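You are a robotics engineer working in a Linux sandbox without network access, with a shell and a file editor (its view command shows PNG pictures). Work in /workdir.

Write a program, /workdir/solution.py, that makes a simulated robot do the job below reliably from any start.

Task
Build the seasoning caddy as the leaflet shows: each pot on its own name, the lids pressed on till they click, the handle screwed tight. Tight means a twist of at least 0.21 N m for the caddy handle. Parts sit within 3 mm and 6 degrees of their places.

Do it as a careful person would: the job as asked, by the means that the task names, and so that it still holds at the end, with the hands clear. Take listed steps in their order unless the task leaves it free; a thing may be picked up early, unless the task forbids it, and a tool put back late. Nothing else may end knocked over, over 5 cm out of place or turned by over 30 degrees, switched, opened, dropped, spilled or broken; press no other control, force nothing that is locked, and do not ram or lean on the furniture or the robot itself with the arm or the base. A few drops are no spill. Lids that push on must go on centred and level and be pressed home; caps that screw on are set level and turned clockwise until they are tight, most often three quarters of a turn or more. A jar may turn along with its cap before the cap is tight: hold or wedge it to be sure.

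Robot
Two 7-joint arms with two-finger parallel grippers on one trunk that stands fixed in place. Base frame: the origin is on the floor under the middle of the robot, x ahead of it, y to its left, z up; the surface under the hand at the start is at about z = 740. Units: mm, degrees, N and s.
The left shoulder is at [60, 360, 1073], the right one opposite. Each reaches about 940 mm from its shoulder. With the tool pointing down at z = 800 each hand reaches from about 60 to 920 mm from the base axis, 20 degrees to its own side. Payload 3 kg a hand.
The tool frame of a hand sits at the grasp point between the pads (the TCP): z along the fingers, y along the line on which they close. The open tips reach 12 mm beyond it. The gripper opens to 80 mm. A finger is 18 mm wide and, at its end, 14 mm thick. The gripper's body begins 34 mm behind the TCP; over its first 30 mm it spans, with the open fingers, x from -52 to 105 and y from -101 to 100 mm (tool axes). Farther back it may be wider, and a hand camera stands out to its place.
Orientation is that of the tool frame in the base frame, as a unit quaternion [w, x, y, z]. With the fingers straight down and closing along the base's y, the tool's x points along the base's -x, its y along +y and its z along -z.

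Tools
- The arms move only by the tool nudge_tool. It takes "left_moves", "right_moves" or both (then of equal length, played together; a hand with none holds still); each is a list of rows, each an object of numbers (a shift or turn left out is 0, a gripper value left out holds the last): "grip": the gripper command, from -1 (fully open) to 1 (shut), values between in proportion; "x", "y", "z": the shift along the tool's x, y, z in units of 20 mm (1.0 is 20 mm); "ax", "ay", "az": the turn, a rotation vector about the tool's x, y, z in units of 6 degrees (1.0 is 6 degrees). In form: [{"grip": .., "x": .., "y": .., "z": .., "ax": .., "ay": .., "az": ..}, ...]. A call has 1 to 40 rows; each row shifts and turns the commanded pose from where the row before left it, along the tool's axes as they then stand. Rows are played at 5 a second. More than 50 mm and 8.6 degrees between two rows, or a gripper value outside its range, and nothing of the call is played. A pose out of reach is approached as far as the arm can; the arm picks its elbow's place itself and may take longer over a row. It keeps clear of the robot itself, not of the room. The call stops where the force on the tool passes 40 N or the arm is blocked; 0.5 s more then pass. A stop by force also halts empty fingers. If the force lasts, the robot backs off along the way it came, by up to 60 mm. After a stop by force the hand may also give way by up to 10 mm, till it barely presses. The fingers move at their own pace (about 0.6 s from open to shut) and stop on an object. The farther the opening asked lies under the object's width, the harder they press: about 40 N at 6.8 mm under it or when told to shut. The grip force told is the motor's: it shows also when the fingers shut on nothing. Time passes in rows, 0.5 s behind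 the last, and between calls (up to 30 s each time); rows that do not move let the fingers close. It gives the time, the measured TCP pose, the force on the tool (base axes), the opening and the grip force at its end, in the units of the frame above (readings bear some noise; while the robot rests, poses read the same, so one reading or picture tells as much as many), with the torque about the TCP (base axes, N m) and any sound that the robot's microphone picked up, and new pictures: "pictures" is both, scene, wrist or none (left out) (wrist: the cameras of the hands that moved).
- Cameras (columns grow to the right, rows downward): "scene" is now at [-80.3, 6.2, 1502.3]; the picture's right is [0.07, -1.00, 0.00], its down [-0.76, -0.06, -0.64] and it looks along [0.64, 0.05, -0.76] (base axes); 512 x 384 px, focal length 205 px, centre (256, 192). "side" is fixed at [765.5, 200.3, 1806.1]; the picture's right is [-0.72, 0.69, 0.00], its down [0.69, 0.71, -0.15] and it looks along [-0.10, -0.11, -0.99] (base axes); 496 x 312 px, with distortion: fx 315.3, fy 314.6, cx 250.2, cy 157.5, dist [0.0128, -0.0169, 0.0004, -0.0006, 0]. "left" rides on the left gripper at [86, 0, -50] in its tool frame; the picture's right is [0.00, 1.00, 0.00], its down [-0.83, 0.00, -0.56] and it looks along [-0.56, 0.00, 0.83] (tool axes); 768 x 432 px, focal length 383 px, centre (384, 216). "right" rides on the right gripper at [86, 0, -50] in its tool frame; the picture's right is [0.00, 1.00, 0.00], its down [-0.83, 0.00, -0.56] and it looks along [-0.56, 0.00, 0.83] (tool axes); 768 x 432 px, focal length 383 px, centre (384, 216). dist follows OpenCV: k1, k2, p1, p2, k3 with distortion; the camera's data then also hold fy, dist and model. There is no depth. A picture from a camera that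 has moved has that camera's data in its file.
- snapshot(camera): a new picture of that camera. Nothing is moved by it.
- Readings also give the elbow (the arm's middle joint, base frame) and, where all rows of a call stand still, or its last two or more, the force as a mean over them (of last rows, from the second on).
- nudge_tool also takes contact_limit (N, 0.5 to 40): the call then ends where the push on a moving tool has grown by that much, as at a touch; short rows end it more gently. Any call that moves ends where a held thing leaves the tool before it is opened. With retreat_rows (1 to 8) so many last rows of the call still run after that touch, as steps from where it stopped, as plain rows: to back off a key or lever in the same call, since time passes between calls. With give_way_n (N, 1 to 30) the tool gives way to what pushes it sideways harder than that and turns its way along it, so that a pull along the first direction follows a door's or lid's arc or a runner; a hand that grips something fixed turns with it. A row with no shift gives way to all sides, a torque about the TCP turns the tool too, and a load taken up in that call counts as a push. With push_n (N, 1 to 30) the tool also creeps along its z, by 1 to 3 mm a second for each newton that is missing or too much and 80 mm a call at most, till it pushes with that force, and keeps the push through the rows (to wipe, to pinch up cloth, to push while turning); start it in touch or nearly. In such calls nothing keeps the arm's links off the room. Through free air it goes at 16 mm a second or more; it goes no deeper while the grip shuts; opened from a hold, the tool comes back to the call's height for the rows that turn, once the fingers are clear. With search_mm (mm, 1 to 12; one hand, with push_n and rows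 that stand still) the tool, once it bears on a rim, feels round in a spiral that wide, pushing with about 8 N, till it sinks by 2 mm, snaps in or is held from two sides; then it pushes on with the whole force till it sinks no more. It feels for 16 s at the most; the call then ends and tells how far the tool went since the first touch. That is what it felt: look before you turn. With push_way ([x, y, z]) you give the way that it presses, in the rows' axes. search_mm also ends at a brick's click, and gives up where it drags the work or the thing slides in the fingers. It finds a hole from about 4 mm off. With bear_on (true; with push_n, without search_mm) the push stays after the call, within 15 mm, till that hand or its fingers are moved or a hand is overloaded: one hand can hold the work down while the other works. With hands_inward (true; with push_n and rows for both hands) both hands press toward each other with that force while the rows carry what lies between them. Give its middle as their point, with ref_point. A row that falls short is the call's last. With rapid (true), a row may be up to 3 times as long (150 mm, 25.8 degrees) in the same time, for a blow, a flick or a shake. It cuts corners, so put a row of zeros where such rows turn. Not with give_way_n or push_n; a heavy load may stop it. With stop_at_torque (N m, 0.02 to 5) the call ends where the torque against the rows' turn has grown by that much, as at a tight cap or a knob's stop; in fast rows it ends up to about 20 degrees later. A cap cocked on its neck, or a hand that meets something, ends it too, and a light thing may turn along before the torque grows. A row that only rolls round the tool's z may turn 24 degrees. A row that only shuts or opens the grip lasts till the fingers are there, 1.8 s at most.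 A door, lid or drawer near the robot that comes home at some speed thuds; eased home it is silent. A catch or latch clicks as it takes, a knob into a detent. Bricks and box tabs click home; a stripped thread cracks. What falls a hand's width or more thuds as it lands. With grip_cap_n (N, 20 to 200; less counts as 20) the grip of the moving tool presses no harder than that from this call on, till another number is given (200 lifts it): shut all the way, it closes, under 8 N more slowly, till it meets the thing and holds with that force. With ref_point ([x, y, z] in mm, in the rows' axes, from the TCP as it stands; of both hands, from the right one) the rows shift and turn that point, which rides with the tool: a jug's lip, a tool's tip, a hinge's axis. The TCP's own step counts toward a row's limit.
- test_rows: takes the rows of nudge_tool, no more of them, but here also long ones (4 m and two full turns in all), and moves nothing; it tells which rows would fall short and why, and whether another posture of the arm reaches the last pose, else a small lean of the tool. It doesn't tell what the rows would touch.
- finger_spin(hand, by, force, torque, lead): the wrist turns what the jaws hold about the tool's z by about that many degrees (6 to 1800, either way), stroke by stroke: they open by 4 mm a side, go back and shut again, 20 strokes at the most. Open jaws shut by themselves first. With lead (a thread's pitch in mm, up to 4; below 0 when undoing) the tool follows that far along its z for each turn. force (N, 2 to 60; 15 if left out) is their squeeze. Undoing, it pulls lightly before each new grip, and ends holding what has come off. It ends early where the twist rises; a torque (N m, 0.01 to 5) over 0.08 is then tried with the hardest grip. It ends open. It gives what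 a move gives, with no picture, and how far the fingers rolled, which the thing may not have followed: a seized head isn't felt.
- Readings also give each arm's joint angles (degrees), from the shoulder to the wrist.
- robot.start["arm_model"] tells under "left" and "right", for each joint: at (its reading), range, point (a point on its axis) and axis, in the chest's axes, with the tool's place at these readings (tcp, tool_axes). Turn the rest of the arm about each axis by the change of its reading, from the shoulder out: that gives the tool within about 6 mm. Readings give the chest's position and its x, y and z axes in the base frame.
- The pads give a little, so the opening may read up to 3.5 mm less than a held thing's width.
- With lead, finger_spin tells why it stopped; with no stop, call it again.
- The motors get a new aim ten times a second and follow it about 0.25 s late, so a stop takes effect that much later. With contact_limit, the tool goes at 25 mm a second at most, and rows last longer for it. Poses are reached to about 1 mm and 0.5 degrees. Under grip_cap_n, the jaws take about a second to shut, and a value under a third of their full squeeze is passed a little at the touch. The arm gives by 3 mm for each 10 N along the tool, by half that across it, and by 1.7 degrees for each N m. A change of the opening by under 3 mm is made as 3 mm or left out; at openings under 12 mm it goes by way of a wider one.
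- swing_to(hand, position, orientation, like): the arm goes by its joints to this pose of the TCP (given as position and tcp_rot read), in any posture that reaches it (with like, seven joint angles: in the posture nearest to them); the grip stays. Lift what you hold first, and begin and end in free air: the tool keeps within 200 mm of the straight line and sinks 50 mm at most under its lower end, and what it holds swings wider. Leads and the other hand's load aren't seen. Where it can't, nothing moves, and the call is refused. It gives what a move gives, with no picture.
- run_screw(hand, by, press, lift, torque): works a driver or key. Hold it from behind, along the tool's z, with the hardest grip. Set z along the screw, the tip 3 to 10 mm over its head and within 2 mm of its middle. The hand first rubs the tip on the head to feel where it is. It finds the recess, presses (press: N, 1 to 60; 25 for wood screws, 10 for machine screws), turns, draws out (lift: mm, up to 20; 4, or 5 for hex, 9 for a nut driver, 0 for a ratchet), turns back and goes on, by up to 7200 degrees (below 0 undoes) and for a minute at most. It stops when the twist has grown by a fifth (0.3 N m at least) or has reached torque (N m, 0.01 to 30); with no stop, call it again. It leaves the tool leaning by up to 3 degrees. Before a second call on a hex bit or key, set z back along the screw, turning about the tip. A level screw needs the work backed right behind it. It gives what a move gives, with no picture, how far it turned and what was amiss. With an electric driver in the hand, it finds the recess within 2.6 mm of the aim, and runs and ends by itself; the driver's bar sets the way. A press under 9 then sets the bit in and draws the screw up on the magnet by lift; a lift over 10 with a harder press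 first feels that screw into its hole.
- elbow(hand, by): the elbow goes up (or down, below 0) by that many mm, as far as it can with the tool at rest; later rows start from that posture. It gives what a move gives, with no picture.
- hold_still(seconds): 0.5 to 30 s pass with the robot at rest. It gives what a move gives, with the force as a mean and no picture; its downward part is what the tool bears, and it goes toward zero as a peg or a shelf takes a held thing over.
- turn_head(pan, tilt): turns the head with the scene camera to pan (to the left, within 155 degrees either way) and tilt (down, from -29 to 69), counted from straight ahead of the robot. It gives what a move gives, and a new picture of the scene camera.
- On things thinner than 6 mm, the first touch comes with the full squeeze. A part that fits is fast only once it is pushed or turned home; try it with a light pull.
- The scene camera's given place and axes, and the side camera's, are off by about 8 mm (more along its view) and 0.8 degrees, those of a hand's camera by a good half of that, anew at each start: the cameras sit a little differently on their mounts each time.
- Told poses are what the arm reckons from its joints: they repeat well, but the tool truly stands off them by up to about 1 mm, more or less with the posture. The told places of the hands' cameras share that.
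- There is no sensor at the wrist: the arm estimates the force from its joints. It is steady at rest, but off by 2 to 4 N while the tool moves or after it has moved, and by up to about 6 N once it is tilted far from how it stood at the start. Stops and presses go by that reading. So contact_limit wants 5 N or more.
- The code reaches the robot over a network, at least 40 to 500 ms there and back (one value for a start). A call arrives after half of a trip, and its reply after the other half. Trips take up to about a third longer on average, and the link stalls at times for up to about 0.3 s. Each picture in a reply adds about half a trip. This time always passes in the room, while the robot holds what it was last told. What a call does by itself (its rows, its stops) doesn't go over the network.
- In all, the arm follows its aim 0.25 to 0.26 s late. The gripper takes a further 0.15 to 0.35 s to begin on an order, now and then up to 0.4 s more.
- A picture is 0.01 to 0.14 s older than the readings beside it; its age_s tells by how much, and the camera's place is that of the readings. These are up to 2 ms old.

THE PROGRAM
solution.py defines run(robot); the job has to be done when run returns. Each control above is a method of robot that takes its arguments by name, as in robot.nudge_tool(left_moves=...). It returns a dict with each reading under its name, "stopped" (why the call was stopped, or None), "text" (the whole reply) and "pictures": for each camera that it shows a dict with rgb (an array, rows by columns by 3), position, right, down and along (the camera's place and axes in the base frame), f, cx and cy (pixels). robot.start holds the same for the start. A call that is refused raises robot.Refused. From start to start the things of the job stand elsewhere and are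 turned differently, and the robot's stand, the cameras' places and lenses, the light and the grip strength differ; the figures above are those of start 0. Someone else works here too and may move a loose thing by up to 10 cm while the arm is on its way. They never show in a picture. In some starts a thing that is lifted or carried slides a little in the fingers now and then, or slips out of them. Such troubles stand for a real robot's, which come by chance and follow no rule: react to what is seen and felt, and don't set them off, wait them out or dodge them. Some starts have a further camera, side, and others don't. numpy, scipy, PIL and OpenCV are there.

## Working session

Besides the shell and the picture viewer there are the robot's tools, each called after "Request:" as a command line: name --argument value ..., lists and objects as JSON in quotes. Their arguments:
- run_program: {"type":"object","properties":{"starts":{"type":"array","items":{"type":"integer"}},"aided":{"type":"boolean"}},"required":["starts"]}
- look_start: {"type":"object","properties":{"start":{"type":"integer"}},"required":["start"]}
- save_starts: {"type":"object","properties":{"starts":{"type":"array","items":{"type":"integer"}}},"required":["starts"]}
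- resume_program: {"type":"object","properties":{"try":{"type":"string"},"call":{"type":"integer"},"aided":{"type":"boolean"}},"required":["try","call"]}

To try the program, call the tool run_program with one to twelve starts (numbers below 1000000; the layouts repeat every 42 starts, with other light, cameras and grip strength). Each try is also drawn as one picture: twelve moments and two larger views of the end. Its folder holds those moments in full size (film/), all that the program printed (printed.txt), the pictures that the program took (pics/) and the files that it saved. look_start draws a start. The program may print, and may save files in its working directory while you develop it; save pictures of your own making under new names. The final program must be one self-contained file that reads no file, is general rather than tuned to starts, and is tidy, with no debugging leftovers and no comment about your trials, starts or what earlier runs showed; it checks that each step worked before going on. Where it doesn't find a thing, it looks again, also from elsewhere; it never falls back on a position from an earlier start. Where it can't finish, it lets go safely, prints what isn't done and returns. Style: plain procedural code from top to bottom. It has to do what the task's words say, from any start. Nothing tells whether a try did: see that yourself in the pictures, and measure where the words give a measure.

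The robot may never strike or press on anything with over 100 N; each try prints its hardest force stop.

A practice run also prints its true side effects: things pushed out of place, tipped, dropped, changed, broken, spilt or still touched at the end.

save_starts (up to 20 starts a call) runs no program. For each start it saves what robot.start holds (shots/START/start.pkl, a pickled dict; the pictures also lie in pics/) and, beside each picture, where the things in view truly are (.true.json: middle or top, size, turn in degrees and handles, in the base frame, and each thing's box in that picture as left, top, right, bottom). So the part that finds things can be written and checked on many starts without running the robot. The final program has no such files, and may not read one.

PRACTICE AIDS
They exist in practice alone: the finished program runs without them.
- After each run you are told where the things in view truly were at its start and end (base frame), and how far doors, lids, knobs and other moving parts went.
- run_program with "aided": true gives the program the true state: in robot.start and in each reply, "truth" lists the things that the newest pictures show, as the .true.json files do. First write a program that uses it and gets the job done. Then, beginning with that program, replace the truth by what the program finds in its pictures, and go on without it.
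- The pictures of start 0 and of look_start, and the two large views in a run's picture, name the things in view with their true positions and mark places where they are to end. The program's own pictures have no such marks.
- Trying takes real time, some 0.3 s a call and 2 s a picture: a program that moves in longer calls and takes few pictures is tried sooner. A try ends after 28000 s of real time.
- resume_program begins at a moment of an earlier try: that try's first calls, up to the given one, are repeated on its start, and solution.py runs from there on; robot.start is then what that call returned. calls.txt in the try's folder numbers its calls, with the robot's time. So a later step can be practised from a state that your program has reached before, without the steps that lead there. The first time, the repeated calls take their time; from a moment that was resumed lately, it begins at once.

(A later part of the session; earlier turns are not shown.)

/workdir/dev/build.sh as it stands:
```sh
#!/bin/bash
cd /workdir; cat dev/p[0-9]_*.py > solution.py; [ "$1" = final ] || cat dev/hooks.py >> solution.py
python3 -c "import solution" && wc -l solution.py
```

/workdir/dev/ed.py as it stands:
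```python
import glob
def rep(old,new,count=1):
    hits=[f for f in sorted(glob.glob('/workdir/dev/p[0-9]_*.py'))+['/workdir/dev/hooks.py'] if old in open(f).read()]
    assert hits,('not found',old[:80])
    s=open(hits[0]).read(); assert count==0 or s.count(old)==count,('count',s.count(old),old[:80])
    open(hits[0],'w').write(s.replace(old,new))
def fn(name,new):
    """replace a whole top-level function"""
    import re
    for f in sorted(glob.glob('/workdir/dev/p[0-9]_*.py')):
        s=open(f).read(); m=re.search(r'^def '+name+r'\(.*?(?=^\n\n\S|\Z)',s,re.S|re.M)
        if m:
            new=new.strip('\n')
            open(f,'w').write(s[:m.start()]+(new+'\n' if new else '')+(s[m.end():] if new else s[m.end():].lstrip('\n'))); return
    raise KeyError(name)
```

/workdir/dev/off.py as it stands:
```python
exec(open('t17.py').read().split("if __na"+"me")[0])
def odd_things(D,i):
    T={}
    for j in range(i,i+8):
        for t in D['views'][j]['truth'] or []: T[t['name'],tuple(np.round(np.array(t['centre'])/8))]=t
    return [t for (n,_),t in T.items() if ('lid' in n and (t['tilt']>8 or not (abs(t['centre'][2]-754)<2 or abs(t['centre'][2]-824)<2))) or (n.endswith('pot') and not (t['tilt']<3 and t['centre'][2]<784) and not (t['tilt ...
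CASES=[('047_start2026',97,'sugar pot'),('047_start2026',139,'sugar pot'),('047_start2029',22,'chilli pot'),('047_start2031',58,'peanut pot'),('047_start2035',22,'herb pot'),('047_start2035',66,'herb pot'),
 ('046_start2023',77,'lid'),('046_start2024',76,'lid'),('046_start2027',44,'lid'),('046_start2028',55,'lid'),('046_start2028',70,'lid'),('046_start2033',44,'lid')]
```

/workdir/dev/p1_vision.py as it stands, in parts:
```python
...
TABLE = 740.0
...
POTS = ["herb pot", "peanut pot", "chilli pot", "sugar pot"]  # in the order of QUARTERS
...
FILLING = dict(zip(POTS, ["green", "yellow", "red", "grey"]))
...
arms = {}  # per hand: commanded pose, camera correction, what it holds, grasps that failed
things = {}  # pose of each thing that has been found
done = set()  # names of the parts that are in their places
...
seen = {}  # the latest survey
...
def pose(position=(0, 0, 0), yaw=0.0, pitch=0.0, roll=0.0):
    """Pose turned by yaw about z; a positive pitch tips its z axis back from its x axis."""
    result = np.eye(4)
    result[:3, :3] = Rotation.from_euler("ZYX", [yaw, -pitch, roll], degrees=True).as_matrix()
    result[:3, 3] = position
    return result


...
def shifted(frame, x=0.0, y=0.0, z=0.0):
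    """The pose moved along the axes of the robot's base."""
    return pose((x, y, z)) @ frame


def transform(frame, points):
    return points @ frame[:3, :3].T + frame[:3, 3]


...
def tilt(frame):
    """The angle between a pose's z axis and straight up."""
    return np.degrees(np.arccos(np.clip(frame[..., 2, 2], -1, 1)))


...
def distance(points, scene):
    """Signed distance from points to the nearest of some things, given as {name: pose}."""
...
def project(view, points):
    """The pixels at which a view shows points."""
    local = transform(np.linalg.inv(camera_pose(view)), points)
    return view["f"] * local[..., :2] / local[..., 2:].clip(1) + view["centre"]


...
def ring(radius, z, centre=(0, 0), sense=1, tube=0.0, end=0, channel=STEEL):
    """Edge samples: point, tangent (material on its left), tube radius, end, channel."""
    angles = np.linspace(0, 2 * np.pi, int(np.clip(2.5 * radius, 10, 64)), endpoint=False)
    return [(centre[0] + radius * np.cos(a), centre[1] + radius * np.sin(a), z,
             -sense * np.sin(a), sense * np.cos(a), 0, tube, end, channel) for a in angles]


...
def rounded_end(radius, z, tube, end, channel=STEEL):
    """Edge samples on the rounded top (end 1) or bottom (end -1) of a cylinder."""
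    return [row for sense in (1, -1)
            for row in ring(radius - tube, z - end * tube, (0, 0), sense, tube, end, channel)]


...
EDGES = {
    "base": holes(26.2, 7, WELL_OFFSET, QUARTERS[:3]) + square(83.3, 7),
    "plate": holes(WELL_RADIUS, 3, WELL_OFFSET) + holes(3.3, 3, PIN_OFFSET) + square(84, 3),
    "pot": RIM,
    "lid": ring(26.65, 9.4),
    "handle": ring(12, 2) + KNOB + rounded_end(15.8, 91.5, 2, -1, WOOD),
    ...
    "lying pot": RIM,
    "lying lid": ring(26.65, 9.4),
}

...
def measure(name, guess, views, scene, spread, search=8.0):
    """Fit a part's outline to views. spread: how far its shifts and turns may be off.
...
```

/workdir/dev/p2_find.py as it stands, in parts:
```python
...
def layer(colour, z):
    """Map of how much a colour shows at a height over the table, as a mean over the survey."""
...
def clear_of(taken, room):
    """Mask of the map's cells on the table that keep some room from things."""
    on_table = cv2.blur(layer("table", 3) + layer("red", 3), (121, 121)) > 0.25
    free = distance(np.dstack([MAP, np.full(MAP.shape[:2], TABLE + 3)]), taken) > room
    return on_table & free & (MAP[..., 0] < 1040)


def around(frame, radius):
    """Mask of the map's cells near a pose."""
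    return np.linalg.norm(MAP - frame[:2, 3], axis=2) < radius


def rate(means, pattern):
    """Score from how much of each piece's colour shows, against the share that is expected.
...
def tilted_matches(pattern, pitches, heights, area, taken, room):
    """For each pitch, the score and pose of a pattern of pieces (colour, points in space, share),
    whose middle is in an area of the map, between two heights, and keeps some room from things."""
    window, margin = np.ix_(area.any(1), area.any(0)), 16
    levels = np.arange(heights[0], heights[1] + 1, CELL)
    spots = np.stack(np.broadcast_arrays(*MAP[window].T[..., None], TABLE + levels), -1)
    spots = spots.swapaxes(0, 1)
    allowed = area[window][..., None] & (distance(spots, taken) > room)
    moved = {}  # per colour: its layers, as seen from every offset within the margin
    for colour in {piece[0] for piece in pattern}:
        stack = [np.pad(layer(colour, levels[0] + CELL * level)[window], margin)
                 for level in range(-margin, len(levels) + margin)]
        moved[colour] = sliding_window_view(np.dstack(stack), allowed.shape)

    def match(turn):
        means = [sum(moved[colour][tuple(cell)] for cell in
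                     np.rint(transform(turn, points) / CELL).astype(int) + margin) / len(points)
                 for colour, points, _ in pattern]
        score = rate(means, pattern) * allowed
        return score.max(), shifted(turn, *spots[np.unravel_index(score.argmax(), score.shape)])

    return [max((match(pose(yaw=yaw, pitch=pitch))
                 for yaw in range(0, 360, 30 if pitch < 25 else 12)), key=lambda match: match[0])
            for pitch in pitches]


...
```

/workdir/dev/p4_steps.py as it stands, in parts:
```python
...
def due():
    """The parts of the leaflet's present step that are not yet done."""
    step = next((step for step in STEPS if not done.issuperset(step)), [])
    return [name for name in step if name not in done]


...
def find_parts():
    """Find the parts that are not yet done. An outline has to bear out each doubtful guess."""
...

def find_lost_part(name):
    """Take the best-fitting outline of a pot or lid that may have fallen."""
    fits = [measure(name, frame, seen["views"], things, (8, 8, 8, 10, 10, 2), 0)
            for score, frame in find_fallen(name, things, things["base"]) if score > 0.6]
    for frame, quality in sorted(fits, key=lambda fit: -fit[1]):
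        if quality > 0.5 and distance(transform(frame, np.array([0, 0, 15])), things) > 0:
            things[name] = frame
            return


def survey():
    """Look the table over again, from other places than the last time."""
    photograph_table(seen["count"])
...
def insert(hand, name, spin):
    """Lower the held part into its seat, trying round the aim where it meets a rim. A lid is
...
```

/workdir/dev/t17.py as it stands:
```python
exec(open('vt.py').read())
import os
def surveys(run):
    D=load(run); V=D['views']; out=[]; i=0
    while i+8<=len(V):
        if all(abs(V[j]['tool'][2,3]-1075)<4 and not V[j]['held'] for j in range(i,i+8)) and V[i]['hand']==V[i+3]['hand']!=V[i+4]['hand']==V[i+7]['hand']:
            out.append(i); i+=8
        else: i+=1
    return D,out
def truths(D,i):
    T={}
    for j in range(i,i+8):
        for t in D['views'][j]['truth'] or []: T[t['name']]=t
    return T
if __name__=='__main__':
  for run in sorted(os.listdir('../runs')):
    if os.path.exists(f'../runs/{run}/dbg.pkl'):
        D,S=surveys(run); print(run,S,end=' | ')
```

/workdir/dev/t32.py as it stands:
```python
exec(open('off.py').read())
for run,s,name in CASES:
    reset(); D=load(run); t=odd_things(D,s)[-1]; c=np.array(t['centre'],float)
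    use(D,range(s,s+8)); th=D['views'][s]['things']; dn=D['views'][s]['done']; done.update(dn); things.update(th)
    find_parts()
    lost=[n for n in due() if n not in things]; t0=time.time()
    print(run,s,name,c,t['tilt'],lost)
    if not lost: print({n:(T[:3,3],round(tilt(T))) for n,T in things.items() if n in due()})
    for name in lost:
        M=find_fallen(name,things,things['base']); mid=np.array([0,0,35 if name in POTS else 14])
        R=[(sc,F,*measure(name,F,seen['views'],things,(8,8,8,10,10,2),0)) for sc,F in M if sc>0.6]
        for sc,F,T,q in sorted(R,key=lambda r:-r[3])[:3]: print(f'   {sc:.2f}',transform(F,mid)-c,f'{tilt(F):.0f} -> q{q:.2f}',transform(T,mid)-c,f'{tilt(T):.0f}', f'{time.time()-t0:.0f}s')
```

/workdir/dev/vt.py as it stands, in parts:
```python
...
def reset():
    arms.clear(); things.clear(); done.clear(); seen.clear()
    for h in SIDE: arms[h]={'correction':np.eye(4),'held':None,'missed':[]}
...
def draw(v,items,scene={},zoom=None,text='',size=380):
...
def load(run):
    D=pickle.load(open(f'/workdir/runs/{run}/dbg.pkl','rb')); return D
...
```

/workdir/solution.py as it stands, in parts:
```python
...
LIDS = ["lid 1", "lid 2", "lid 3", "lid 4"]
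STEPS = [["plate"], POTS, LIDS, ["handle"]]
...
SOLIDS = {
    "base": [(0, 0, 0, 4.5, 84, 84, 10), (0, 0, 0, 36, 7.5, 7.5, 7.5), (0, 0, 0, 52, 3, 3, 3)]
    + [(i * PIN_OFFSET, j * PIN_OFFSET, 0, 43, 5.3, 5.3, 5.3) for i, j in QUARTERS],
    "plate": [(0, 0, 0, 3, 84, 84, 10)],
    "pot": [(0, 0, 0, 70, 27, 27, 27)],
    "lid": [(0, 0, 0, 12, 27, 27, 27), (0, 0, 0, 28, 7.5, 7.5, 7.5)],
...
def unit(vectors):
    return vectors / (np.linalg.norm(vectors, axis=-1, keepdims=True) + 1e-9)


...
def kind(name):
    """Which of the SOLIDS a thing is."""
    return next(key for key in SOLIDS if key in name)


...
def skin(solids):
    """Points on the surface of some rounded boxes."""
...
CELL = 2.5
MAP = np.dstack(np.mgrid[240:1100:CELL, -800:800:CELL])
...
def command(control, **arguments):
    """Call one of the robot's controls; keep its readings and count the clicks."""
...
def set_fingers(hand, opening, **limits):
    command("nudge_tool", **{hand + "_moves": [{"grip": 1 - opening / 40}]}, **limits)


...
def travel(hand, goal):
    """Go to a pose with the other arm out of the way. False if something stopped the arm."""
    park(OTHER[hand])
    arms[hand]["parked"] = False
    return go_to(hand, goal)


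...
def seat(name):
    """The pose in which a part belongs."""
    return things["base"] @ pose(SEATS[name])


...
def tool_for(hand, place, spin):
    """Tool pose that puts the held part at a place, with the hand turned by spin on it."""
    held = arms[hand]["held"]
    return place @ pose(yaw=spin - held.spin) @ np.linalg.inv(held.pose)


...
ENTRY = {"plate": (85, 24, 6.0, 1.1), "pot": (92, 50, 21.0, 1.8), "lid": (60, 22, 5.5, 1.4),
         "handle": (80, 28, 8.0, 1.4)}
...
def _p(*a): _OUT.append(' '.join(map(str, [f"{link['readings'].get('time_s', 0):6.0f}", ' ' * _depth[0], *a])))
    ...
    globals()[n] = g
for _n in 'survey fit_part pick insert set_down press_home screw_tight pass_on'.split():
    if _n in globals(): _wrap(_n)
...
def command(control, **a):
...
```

```bash
cd /workdir/dev; sed -i 's/np.ix_(area.any(1), area.any(0)), 16/np.ix_(area.any(1), area.any(0)), 19/' p2_find.py; timeout 570 python3 t32.py
```

```text
047_start2026 97 sugar pot [726. 171. 803.] 48 ['sugar pot']
   0.89 [-1.  14.  -5.5] 40 -> q0.42 [ 1.54 10.74 -8.08] 34 14s
   0.86 [-41.  -43.5  27. ] 90 -> q0.42 [-38.44 -40.78  34.28] 105 14s
   0.85 [-3.5  9.  -3. ] 30 -> q0.40 [ 0.16  8.68 -6.14] 32 14s
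047_start2026 139 sugar pot [723. 177. 802.] 74 ['sugar pot']
   0.87 [-15.5   8.    8. ] 90 -> q0.57 [-3.29 -1.25  2.34] 77 12s
   0.89 [-3.   0.5  0.5] 80 -> q0.55 [ 0.4  -1.37 -0.84] 72 12s
   0.85 [-3. -2.  3.] 40 -> q0.41 [-0.59 -3.08  1.91] 40 12s
047_start2029 22 chilli pot [700.  26. 814.] 0 ['chilli pot']
   0.90 [10. -6.  6.] 20 -> q0.97 [0.43 0.44 0.08] 1 11s
   0.93 [-5.   4.  -1.5] 10 -> q0.97 [0.4  0.48 0.07] 1 11s
   0.93 [-2.5  1.5 -1.5] 0 -> q0.97 [0.4  0.47 0.08] 1 11s
047_start2031 58 peanut pot [ 739. -119.  803.] 44 ['peanut pot']
   0.71 [13.5 -3.5 -5.5] 30 -> q0.87 [ 0.49  1.31 -1.15] 44 11s
   0.78 [-14.    1.5   9.5] 50 -> q0.87 [ 0.41  1.31 -1.1 ] 44 11s
   0.74 [ 6.  11.5 -5.5] 60 -> q0.58 [ 1.29  3.62 -1.81] 47 11s
047_start2035 22 herb pot [695. 133. 802.] 60 ['herb pot']
   0.85 [-5.  -3.  -4.5] 50 -> q0.84 [-0.4  -1.25 -0.91] 60 10s
   0.91 [ 0.  -3.   0.5] 60 -> q0.84 [-0.36 -1.24 -0.87] 60 10s
   0.80 [-15.   -0.5  -4.5] 40 -> q0.83 [-0.61 -1.32 -1.12] 59 10s
047_start2035 66 herb pot [697. 135. 802.] 76 ['herb pot']
   0.84 [5.5 7.5 8. ] 90 -> q0.75 [-1.09 -0.25 -1.97] 73 12s
   0.80 [ 3.   7.5 -2. ] 80 -> q0.75 [-1.14 -0.29 -2.04] 73 12s
   0.76 [-2.   5.  -4.5] 70 -> q0.74 [-1.2  -0.36 -2.1 ] 73 12s
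046_start2023 77 lid [ 405. -228.  755.] 137 ['lid 4']
   0.84 [339.4  300.85  73.94] 10 -> q0.94 [350.49 298.13  66.92] 1 16s
   0.83 [339.32 296.82  76.26] 20 -> q0.94 [350.48 298.14  66.93] 1 16s
   0.85 [340. 298.  74.] 0 -> q0.94 [350.48 298.13  66.92] 1 16s
046_start2024 76 lid [604.  36. 805.] 58 ['lid 1']
   0.84 [ 0.22 43.41 23.06] 40 -> q0.86 [ 8.43 50.79 19.64] 1 17s
   0.81 [-46.5 -63.5  29. ] 0 -> q0.82 [-38.05 -60.88  19.49] 2 17s
   0.82 [-46.15 -64.1   31.44] 10 -> q0.82 [-38.08 -60.85  19.51] 2 17s
046_start2027 44 lid [689. 146. 755.] 137 ['lid 4']
   0.83 [  46.3  -179.75   72.57] 50 -> q0.86 [  62.23 -184.89   68.3 ] 1 17s
   0.79 [  49.82 -181.68   78.76] 20 -> q0.85 [  62.23 -184.99   68.47] 1 17s
   0.79 [  51.54 -181.42   83.46] 30 -> q0.85 [  62.24 -184.98   68.46] 1 17s
046_start2028 55 lid [523. -69. 766.] 47 ['lid 4']
   0.83 [ 44.8  -69.75   6.57] 50 -> q0.64 [ 51.22 -64.76   8.63] 33 17s
   0.84 [ 49.8  -76.46   8.5 ] 60 -> q0.61 [ 56.77 -76.56  11.17] 24 17s
   0.76 [ 55.68 -82.82  10.26] 20 -> q0.58 [ 59.78 -77.76  13.2 ] 8 17s
046_start2028 70 lid [729. 441. 755.] 137 ['lid 3', 'lid 4']
   0.83 [-204.56 -508.5    12.57] 50 -> q0.98 [-204.68 -508.95   10.27] 46 16s
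   0.81 [-199.96 -508.5     7.  ] 60 -> q0.98 [-204.69 -508.95   10.27] 46 16s
   0.82 [-197.43 -507.53    6.37] 70 -> q0.98 [-204.7  -508.96   10.27] 46 16s
   0.83 [-204.56 -508.5    12.57] 50 -> q0.98 [-204.68 -508.95   10.27] 46 31s
   0.81 [-199.96 -508.5     7.  ] 60 -> q0.98 [-204.69 -508.95   10.27] 46 31s
   0.82 [-197.43 -507.53    6.37] 70 -> q0.98 [-204.7  -508.96   10.27] 46 31s
046_start2033 44 lid [ 708. -122.  828.] 14 []
{'lid 1': (array([538.21, 253.44, 739.92]), 0), 'lid 3': (array([554.83,  84.85, 739.5 ]), 0), 'lid 4': (array([ 711.  , -124.46,  812.55]), 14)}
```

```bash
cd /workdir/dev; cat > e61.py <<'E'
from ed import *
fn('tilted_matches','''
def tilted_matches(pattern, pitches, heights, area, taken, room):
    """Some matches for a pattern of pieces (colour, points in space, share) that is tilted any way.
    Its middle is in an area of the map, between two heights, and keeps some room from things."""
    window, margin = np.ix_(area.any(1), area.any(0)), 19
    levels = np.arange(heights[0], heights[1] + 1, CELL)
    spots = np.stack([np.insert(MAP[window], 2, TABLE + z, axis=2) for z in levels], 2)
    allowed = area[window][..., None] & (distance(spots, taken) > room)
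    moved = {}  # per colour: its layers, moved by every offset within the margin
    for colour in {piece[0] for piece in pattern}:
        stack = [np.pad(layer(colour, levels[0] + CELL * level)[window], margin)
                 for level in range(-margin, len(levels) + margin)]
        moved[colour] = sliding_window_view(np.dstack(stack), allowed.shape)
    best = {}  # per small block of space
    for turn in (pose(yaw=yaw, pitch=pitch) for pitch in pitches
                 for yaw in range(0, 360, 30 if pitch < 25 else 12)):
        means = []
        for colour, points, _ in pattern:
            cells = np.rint(transform(turn, points) / CELL).astype(int) + margin
            means.append(sum(moved[colour][tuple(cell)] for cell in cells) / len(cells))
        score = rate(means, pattern) * allowed
        spot = spots[np.unravel_index(score.argmax(), score.shape)]
        if score.max() > best.get(tuple(spot // 12), [0])[0]:
            best[tuple(spot // 12)] = score.max(), shifted(turn, *spot)
    return sorted(best.values(), key=lambda match: -match[0])[:20]
''')
fn('find_fallen','''
def find_fallen(name, taken, base):
    """Some matches for a pot or a lid that has come to rest anyhow on or against the caddy, and
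    for a lid on its back anywhere."""
    def hoops(*sizes):
        return np.vstack([np.array(ring(radius, z - middle))[::3, :3] for radius, z in sizes])

    middle, near, pitches = 35 if name in POTS else 21, around(base, 150), range(0, 100, 10)
    if name in POTS:
        core = hoops((4, 10), (4, 25), (4, 43))
        pattern = [("line", hoops((25.5, 69)), 0.55), ("line", hoops((19, 69), (32, 69)), -0.85),
                   ("grey", core, -1) if FILLING[name] == "red" else (FILLING[name], core, 0.8)]
        matches = tilted_matches(pattern, pitches, (25, 105), near, taken, 18)
    else:
        disc = [("edge", hoops((26.6, 10)), 0.85), ("black", hoops((18, 11)), -0.8)]
        knob = [("black", hoops((3, 19), (3, 25)), 0.95), ("edge", hoops((17, 11)), -0.8)]
        plug = [("table", hoops((14, 1)), -1), ("edge", hoops((14, 1)), -0.9)]
        matches = (tilted_matches(disc + knob, pitches, (20, 115), near, taken, 6)
                   + tilted_matches(disc + plug, [137], (10, 10), clear_of(taken, 10), {}, 0))
    return [(score, frame @ pose((0, 0, -middle))) for score, frame in matches]
''')
E
python3 e61.py; sed -i "s/for run,s,name in CASES:/for run,s,name in CASES[int(sys.argv[1]):int(sys.argv[2])]:/; s/for name in lost:/for name in lost[:1]:/" t32.py; (timeout 570 python3 t32.py 0 6 > o1.txt & timeout 570 python3 t32.py 6 11 > o2.txt; wait); cat o1.txt o2.txt
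```

```text
047_start2026 97 sugar pot [726. 171. 803.] 48 ['sugar pot']
   0.88 [ 4. -1. -3.] 40 -> q0.53 [-0.81 -0.29 -1.  ] 48 23s
   0.86 [-6.   4.   4.5] 60 -> q0.47 [-5.96  1.63 -0.12] 58 23s
   0.86 [-41.  -43.5  27. ] 90 -> q0.42 [-38.44 -40.78  34.28] 105 23s
047_start2026 139 sugar pot [723. 177. 802.] 74 ['sugar pot']
   0.87 [-15.5   8.    8. ] 90 -> q0.57 [-3.29 -1.25  2.34] 77 17s
   0.89 [-3.   0.5  0.5] 80 -> q0.55 [ 0.4  -1.37 -0.84] 72 17s
   0.87 [-10.5   8.    3. ] 80 -> q0.55 [-4.18 -1.24  3.12] 79 17s
047_start2029 22 chilli pot [700.  26. 814.] 0 ['chilli pot']
   0.90 [10. -6.  6.] 20 -> q0.97 [0.43 0.44 0.08] 1 15s
   0.87 [ 5.  -3.5  3.5] 10 -> q0.97 [0.42 0.45 0.08] 1 15s
   0.93 [-5.   4.  -1.5] 10 -> q0.97 [0.4  0.48 0.07] 1 15s
047_start2031 58 peanut pot [ 739. -119.  803.] 44 ['peanut pot']
   0.78 [-14.    1.5   9.5] 50 -> q0.87 [ 0.41  1.31 -1.1 ] 44 16s
   0.71 [13.5 -3.5 -5.5] 30 -> q0.87 [ 0.49  1.31 -1.15] 44 16s
   0.75 [8.5 9.  2. ] 50 -> q0.87 [ 0.47  1.35 -1.13] 44 16s
047_start2035 22 herb pot [695. 133. 802.] 60 ['herb pot']
   0.79 [ 2.5 -8.  -2. ] 60 -> q0.84 [-0.35 -1.25 -0.86] 60 16s
   0.91 [ 0.  -3.   0.5] 60 -> q0.84 [-0.36 -1.24 -0.87] 60 16s
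   0.80 [-15.   -0.5  -4.5] 40 -> q0.83 [-0.61 -1.32 -1.12] 59 16s
047_start2035 66 herb pot [697. 135. 802.] 76 ['herb pot']
   0.84 [5.5 7.5 8. ] 90 -> q0.75 [-1.09 -0.25 -1.97] 73 16s
   0.80 [ 3.   7.5 -2. ] 80 -> q0.75 [-1.14 -0.29 -2.04] 73 16s
   0.76 [ 3.  -5.   0.5] 80 -> q0.75 [-1.23 -0.52 -2.04] 73 16s
046_start2023 77 lid [ 405. -228.  755.] 137 ['lid 4']
   0.76 [336.2  298.43  75.92] 20 -> q0.94 [350.47 298.13  66.94] 1 27s
   0.74 [337.5  300.61  80.92] 20 -> q0.94 [350.46 298.13  66.95] 1 27s
   0.95 [469.77 275.5    0.12] 137 -> q0.72 [465.69 283.71   5.15] 126 27s
046_start2024 76 lid [604.  36. 805.] 58 ['lid 1']
   0.61 [314.98 631.04 -49.88] 137 -> q0.55 [317.91 627.08 -51.  ] 124 26s
   0.81 [245.77 -28.5  -49.88] 137 -> q0.54 [239.86 -38.45 -45.64] 120 26s
   0.64 [321.5  628.75 -49.88] 137 -> q0.52 [329.97 622.55 -49.72] 128 26s
046_start2027 44 lid [689. 146. 755.] 137 ['lid 4']
   0.69 [  51.16 -198.6    71.44] 30 -> q0.86 [  62.03 -185.56   68.37] 4 24s
   0.76 [  52.61 -182.83   79.64] 40 -> q0.84 [  62.26 -185.03   68.4 ] 2 24s
   0.75 [  51.36 -186.     80.5 ] 50 -> q0.72 [  63.38 -185.01   68.85] 17 24s
046_start2028 55 lid [523. -69. 766.] 47 ['lid 4']
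   0.74 [ 0.2  -2.08  5.44] 30 -> q0.94 [ 1.2   0.6  -0.77] 46 24s
   0.77 [-0.25  2.89  4.5 ] 50 -> q0.93 [ 1.21  0.6  -0.79] 46 24s
   0.76 [-1.86  3.86  8.64] 40 -> q0.93 [ 1.21  0.6  -0.78] 46 24s
046_start2028 70 lid [729. 441. 755.] 137 ['lid 3', 'lid 4']
   0.75 [-197.8  -508.93    3.42] 20 -> q0.98 [-204.66 -508.95   10.23] 45 23s
   0.84 [-204.89 -509.17   14.64] 40 -> q0.98 [-204.68 -508.95   10.26] 46 23s
   0.73 [-199.  -508.5    8. ] 0 -> q0.98 [-204.66 -508.94   10.24] 45 23s
```

```bash
cd /workdir/dev; cat > t33.py <<'E'
exec(open('off.py').read())
ims=[]
for run,s,name in [CASES[6],CASES[8],CASES[10]]:
    reset(); D=load(run); t=odd_things(D,s)[-1]; c=np.array(t['centre'],float)
    use(D,range(s,s+8))
    V_=[v for v in seen['views'] if ((project(v,c)>20)&(project(v,c)<(748,320))).all()]
    best=[]
    for yaw in range(0,360,15):
        F=pose(c,yaw,137)@pose((0,0,-14))
        best.append((*measure('lid 1',F,seen['views'],{},(3,3,1,3,3,.01),0),yaw))
    T,q,yaw=max(best,key=lambda b:b[1]); print(run,t,'q',q,transform(T,np.array([0,0,14.]))-c,tilt(T),sorted(round(b[1],2) for b in best)[-6:])
    for v in V_[:3]:
        p=np.rint(project(v,transform(T,np.zeros(3)))).astype(int); soft=v['rgb'][p[1]-2:p[1]+3,p[0]-2:p[0]+3].mean((0,1))+4
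        print('   ',soft,np.log(soft[:2]/soft[1:])-arms[v['hand']]['table colour'],{k:int(m[p[1],p[0]]) for k,m in v['colours'].items() if m[p[1],p[0]]>20})
    EDGES['lying lid']=ring(26.65,9.4)+ring(22,0)+ring(23.7,3)
    ims.append(np.hstack(([draw(v,[('lid 1',T,(0,255,0))],size=300) for v in V_]+[np.zeros((300,300,3),np.uint8)]*4)[:4]))
    EDGES['lying lid']=ring(26.65,9.4)
cv2.imwrite('m.png',np.vstack(ims))
E
python3 t33.py
```

```text
046_start2023 {'name': 'seasoning pot lid', 'centre': [405.0, -228.0, 755.0], 'size': [54.0, 54.0, 28.0], 'yaw': 105.0, 'tilt': 137, 'foot_top_z': [719.0, 791.0]} q 0.171875 [ 3.36 -1.78 -1.9 ] 125.75485639584349 [np.float64(0.05), np.float64(0.05), np.float64(0.06), np.float64(0.06), np.float64(0.12), np.float64(0.17)]
    [137.08 129.16 117.36] [-0.58 -0.06] {'grey': 248}
    [153.12 144.24 133.16] [-0.58 -0.07] {'grey': 249, 'line': 35}
    [129.08 121.36 107.44] [-0.58 -0.05] {'grey': 248}
046_start2027 {'name': 'seasoning pot lid', 'centre': [689.0, 146.0, 755.0], 'size': [54.0, 54.0, 28.0], 'yaw': 84.0, 'tilt': 137, 'foot_top_z': [719.0, 791.0]} q 0.12165450121654502 [2.19 1.06 2.43] 138.64880927836327 [np.float64(0.1), np.float64(0.1), np.float64(0.1), np.float64(0.11), np.float64(0.11), np.float64(0.12)]
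    [171.84 160.2  141.48] [-0.56 -0.06] {'grey': 248}
    [211.52 195.6  173.24] [-0.56 -0.06] {'grey': 248}
    [216.88 194.36 169.32] [-0.57 -0.07] {'grey': 249}
046_start2028 {'name': 'seasoning pot lid', 'centre': [729.0, 441.0, 755.0], 'size': [54.0, 54.0, 28.0], 'yaw': -107.0, 'tilt': 137, 'foot_top_z': [722.0, 788.0]} q 0.28125 [ 1.08 -1.27  0.21] 139.95103571897474 [np.float64(0.23), np.float64(0.23), np.float64(0.26), np.float64(0.28), np.float64(0.28), np.float64(0.28)]
    [223.92 206.12 180.28] [-0.56 -0.06] {'grey': 248}
    [235.52 216.28 188.92] [-0.56 -0.06] {'grey': 248, 'line': 22}
```

View /workdir/dev/m.png

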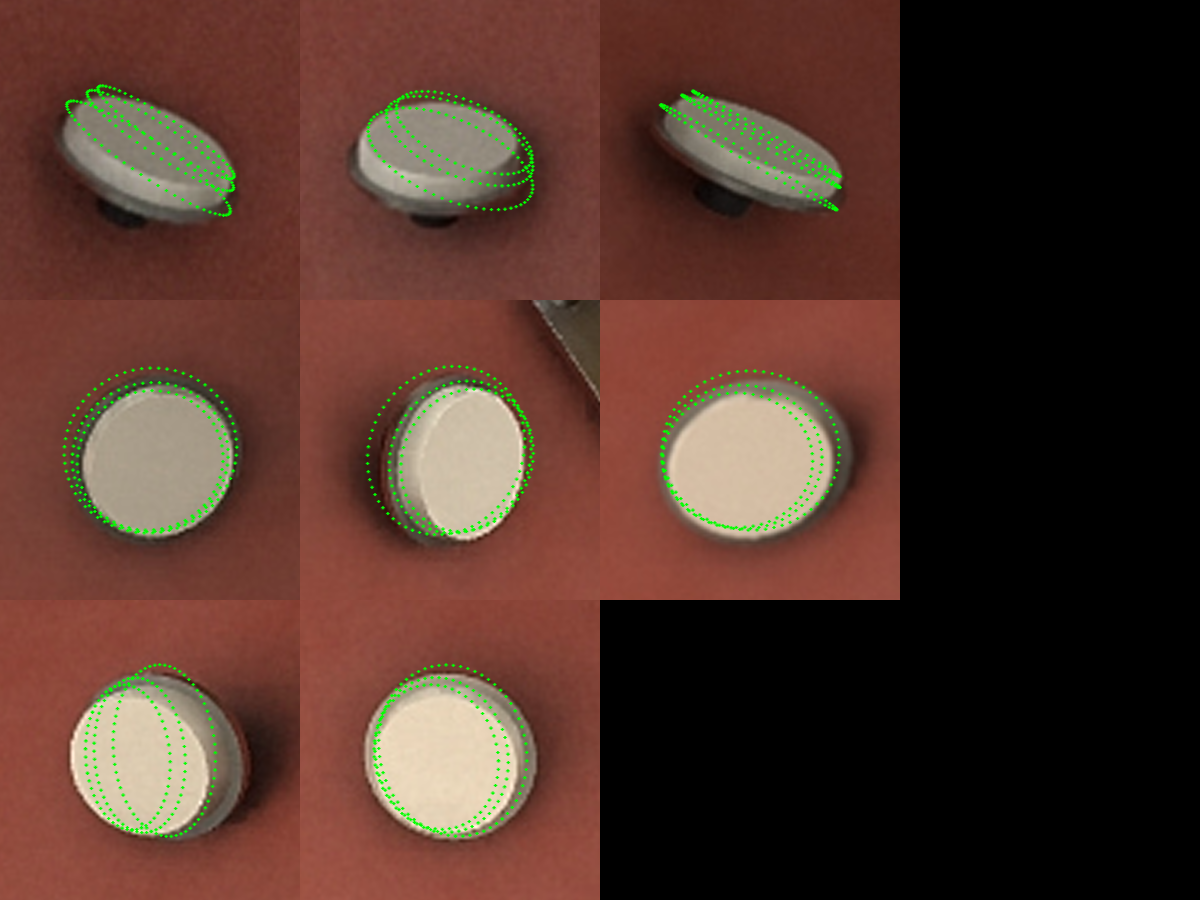

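```bash
cd /workdir/dev; cat > t33.py <<'E'
exec(open('off.py').read())
ims=[]
for run,s,name in [CASES[6],CASES[8],CASES[10]]:
    reset(); D=load(run); t=odd_things(D,s)[-1]; c=np.array(t['centre'],float)
    use(D,range(s,s+8))
    V_=[v for v in seen['views'] if ((project(v,c)>20)&(project(v,c)<(748,320))).all()]
    best=[]; EDGES['lying lid']=rounded_end(26.65,9.4,0,1)+rounded_end(22.5,0,0,-1)
    for yaw in range(0,360,20):
        F=pose(c,yaw,137)@pose((0,0,-14))
        best.append((*measure('lid 1',F,seen['views'],{},(3,3,1,3,3,.01),0),yaw))
    T,q,yaw=max(best,key=lambda b:b[1]); print(run,'q',q,transform(T,np.array([0,0,14.]))-c,tilt(T),np.array([b[1] for b in best]))
    for rd,zd,rp,zp in [(26.65,9.4,21.5,0),(26.65,9.4,23.5,0),(26.65,8,22.5,0),(26.65,10.5,22.5,0),(26,9.4,22.5,0),(27,8,22,0),(27,8,23,0)]:
        EDGES['lying lid']=rounded_end(rd,zd,0,1)+rounded_end(rp,zp,0,-1); T2,q=measure('lid 1',T,seen['views'],{},(8,8,8,10,10,2),0)
        print('   ',rd,zd,rp,zp,f'{q:.2f}',transform(T2,np.array([0,0,14.]))-c,f'{tilt(T2):.1f}')
    EDGES['lying lid']=rounded_end(26.65,9.4,0,1)+rounded_end(22.5,0,0,-1)
    ims.append(np.hstack(([draw(v,[('lid 1',T,(0,255,0))],size=260) for v in V_]+[np.zeros((260,260,3),np.uint8)]*4)[:3]))
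cv2.imwrite('m.png',np.vstack(ims))
E
python3 t33.py
```

```text
046_start2023 q 0.7653631284916201 [ 1.62 -0.09 -2.02] 133.29859657750777 [0.76 0.77 0.44 0.32 0.32 0.29 0.32 0.28 0.22 0.28 0.29 0.28 0.22 0.28 0.34 0.69 0.68 0.73]
    26.65 9.4 21.5 0 0.87 [ 1.35 -0.4   0.48] 131.7
    26.65 9.4 23.5 0 0.75 [ 0.74 -1.38 -0.07] 130.5
    26.65 8 22.5 0 0.84 [ 0.87 -0.47 -0.58] 133.1
    26.65 10.5 22.5 0 0.78 [1.32 0.53 1.7 ] 129.6
    26 9.4 22.5 0 0.87 [ 1.04 -0.36  0.19] 131.6
    27 8 22 0 0.86 [ 0.92 -0.34 -0.04] 133.2
    27 8 23 0 0.79 [ 0.73 -0.85 -0.69] 132.6
046_start2027 q 0.8666666666666667 [-0.22  1.42  0.18] 135.58311192822165 [0.31 0.3  0.32 0.32 0.3  0.41 0.47 0.56 0.59 0.6  0.84 0.87 0.67 0.7  0.64 0.51 0.39 0.39]
    26.65 9.4 21.5 0 0.80 [-0.63  0.69  1.51] 130.4
    26.65 9.4 23.5 0 0.84 [0.45 2.   1.41] 128.4
    26.65 8 22.5 0 0.84 [0.05 1.33 0.92] 131.8
    26.65 10.5 22.5 0 0.86 [-0.6   1.34  2.09] 129.7
    26 9.4 22.5 0 0.80 [-0.13  1.4   1.57] 131.0
    27 8 22 0 0.82 [-0.22  0.91  1.21] 131.4
    27 8 23 0 0.87 [0.26 1.65 1.2 ] 130.9
046_start2028 q 0.8277310924369747 [ 0.84  0.02 -0.44] 135.09752916004177 [0.32 0.23 0.31 0.36 0.69 0.75 0.76 0.76 0.82 0.82 0.83 0.47 0.53 0.5  0.44 0.49 0.36 0.35]
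    26.65 9.4 21.5 0 0.81 [ 0.16 -0.3   0.05] 136.2
    26.65 9.4 23.5 0 0.81 [ 1.34 -0.37 -0.86] 134.4
    26.65 8 22.5 0 0.82 [ 1.16 -0.02 -1.04] 136.5
    26.65 10.5 22.5 0 0.83 [ 0.52 -0.38 -0.15] 134.5
    26 9.4 22.5 0 0.83 [ 0.93 -0.58 -0.16] 135.8
    27 8 22 0 0.82 [ 0.73  0.12 -0.86] 136.7
    27 8 23 0 0.81 [ 1.4   0.07 -1.33] 135.6
```

View /workdir/dev/m.png

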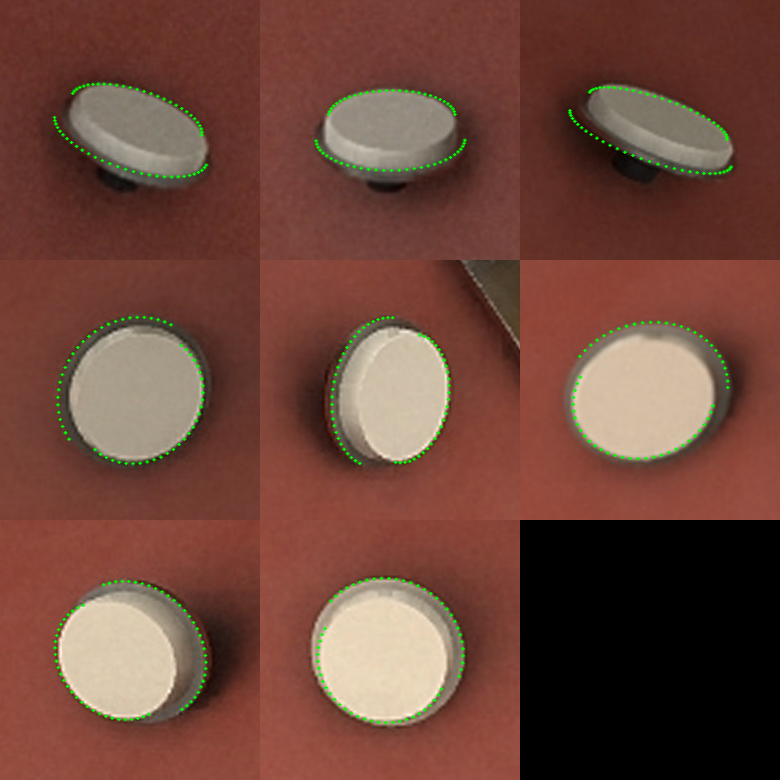

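```bash
cd /workdir/dev; cat > e62.py <<'E'
from ed import *
rep('''    "lying lid": ring(26.65, 9.4),
''','''    "lying lid": rounded_end(26.65, 8.5, 0, 1) + rounded_end(22.2, 0, 0, -1),
''')
rep('''        disc = [("edge", hoops((26.6, 10)), 0.85), ("black", hoops((18, 11)), -0.8)]
        knob = [("black", hoops((3, 19), (3, 25)), 0.95), ("edge", hoops((17, 11)), -0.8)]
        plug = [("table", hoops((14, 1)), -1), ("edge", hoops((14, 1)), -0.9)]
        matches = (tilted_matches(disc + knob, pitches, (20, 115), near, taken, 6)
                   + tilted_matches(disc + plug, [137], (10, 10), clear_of(taken, 10), {}, 0))
''','''        top = [("black", hoops((4, 19), (4, 25)), 0.95), ("black", hoops((18, 11)), -0.7),
               ("edge", hoops((26.6, 10)), 0.8), ("edge", hoops((17, 11)), -0.7)]
        back = [("grey", hoops((18, 1), (24, 8)), 1), ("grey", hoops((34, 7)), -1)]
        matches = (tilted_matches(top, pitches, (20, 115), near, taken, 6)
                   + tilted_matches(back, [137], (10, 10), clear_of(taken, 10), {}, 0))
''')
E
python3 e62.py; cat > t32.py <<'E'
exec(open('off.py').read())
for run,s,name in CASES[int(sys.argv[1]):int(sys.argv[2])]:
    reset(); D=load(run); t=odd_things(D,s)[-1]; c=np.array(t['centre'],float)
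    n=8+5*(s+12<len(D['views']) and all(abs(D['views'][j]['tool'][2,3]-980)<15 and not D['views'][j]['held'] for j in range(s+8,s+13)))
    use(D,range(s,s+8)); th=D['views'][s]['things']; dn=D['views'][s]['done']; done.update(dn); things.update(th)
    find_parts(); use(D,range(s,s+n))
    lost=[n for n in due() if n not in things]; t0=time.time()
    print(run,s,n,name,c,t['tilt'],lost)
    for name in lost[:1]:
        M=find_fallen(name,things,things['base']); mid=np.array([0,0,35 if name in POTS else 14])
        R=[(sc,F,*measure(name,F,seen['views'],things,(8,8,8,10,10,2),0)) for sc,F in M if sc>0.6]
        R=sorted([r for r in R if distance(transform(r[2], np.array([0, 0, 15])), things) > 0],key=lambda r:-r[3])
        good=[r for r in R if np.linalg.norm(transform(r[2],mid)-c)<6]; bad=[r for r in R if np.linalg.norm(transform(r[2],mid)-c)>=6]
        for sc,F,T,q in good[:1]+bad[:2]: print(f'   {sc:.2f}',transform(F,mid)-c,f'{tilt(F):.0f} -> q{q:.2f}',transform(T,mid)-c,f'{tilt(T):.0f}', f'{time.time()-t0:.0f}s',len(R))
E
(timeout 570 python3 t32.py 6 8 > o1.txt & timeout 570 python3 t32.py 8 11 > o2.txt; wait); cat o1.txt o2.txt
```

```text
046_start2023 77 8 lid [ 405. -228.  755.] 137 ['lid 4']
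   0.85 [2.27 0.5  0.12] 137 -> q0.84 [ 1.01 -0.28 -0.04] 133 26s 24
   0.78 [346.49 220.68  77.61] 70 -> q0.53 [351.86 218.06  77.08] 66 26s 24
   0.80 [354.05 197.03  78.78] 80 -> q0.51 [360.49 206.77  74.18] 73 26s 24
046_start2024 76 8 lid [604.  36. 805.] 58 ['lid 1']
   0.80 [-9.58 39.95 31.28] 80 -> q0.62 [-0.57 44.47 33.1 ] 83 19s 24
   0.79 [ -3.24   5.43 -43.72] 80 -> q0.62 [ -0.34   5.11 -47.47] 82 19s 24
046_start2027 44 8 lid [689. 146. 755.] 137 ['lid 4']
   0.97 [-0.36  1.19  0.12] 137 -> q0.83 [-0.15  1.12  1.11] 131 23s 19
   0.70 [-21.73  -3.5    0.12] 137 -> q0.54 [-1.17  0.51 -8.22] 170 23s 19
   0.81 [  39.42 -186.     82.61] 70 -> q0.47 [  47.97 -183.66   82.  ] 63 23s 19
046_start2028 55 8 lid [523. -69. 766.] 47 ['lid 4']
   0.81 [ 1.11 -1.67  3.64] 40 -> q0.94 [ 1.19  0.6  -0.77] 46 20s 29
   0.65 [  8.14  -5.69 -10.88] 137 -> q0.73 [ 7.89  1.95 -8.27] 136 20s 29
   0.70 [  7.33  -0.01 -10.88] 137 -> q0.73 [ 7.94  2.04 -8.29] 136 20s 29
046_start2028 70 8 lid [729. 441. 755.] 137 ['lid 3', 'lid 4']
   0.87 [-1.39  2.37  0.12] 137 -> q0.82 [ 0.8  -0.05 -0.76] 137 17s 32
   0.82 [-197.8  -508.93    3.42] 20 -> q0.98 [-204.66 -508.95   10.23] 45 17s 32
   0.78 [-199.  -508.5    8. ] 0 -> q0.98 [-204.66 -508.94   10.24] 45 17s 32
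```

```bash
cd /workdir/dev; cat > e63.py <<'E'
from ed import *
fn('find_lost_part','''
def find_lost_part(name):
    """Take the best-fitting outline of a pot or lid that may have fallen, if there is room for it."""
    body = skin(SOLIDS[kind(name)])
    fits = [measure(name, frame, seen["views"], things, (8, 8, 8, 10, 10, 2), 0)
            for score, frame in find_fallen(name, things, things["base"]) if score > 0.6]
    for frame, quality in sorted(fits, key=lambda fit: -fit[1]):
        points = transform(frame, body[body[:, 2] > 10])
        if quality > 0.5 and min(distance(points, things).min(), points[:, 2].min() - TABLE) > -8:
            things[name] = frame
            return
''')
rep("'survey fit_part pick","'survey find_lost_part fit_part pick")
E
python3 e63.py; cat > x11.py <<'E'

# ---- practice only: deliberate drops over the caddy
_rng = np.random.default_rng()
_DROP = set(_rng.permutation(POTS)[:2].tolist() + _rng.permutation(LIDS)[:2].tolist())
_take_aim = take_aim
def take_aim(hand, name, spin):
    if name in _DROP:
        _DROP.discard(name)
        over = shifted(tool_for(hand, seat(name), spin), z=ENTRY[kind(name)][0])
        src = arms[hand]['aim'][:2, 3]; line = unit(src - over[:2, 3]); best = []
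        for d in np.arange(8, min(200, np.linalg.norm(src - over[:2, 3])), 4):
            p = over[:2, 3] + line * d
            if abs(transform(np.linalg.inv(things['base']), np.r_[p, 0]))[:2].max() < 100: best.append(d)
        d = _rng.choice(best)
        travel(hand, shifted(over, *(line * d), 5)); set_fingers(hand, min(80, arms[hand]['held'].width + 25))
        command('hold_still', seconds=2)
        _T.setdefault('tw', []).append(f"DROP {name[:5]}"); _p('DROP', name, d)
        return None
    return _take_aim(hand, name, spin)
STEPS.pop()
def work_on(name, step, _w=work_on):
    if seen['count'] < 14: _w(name, step)
E
./build.sh; cat x11.py >> ../solution.py
```

```text
1774 solution.py
```

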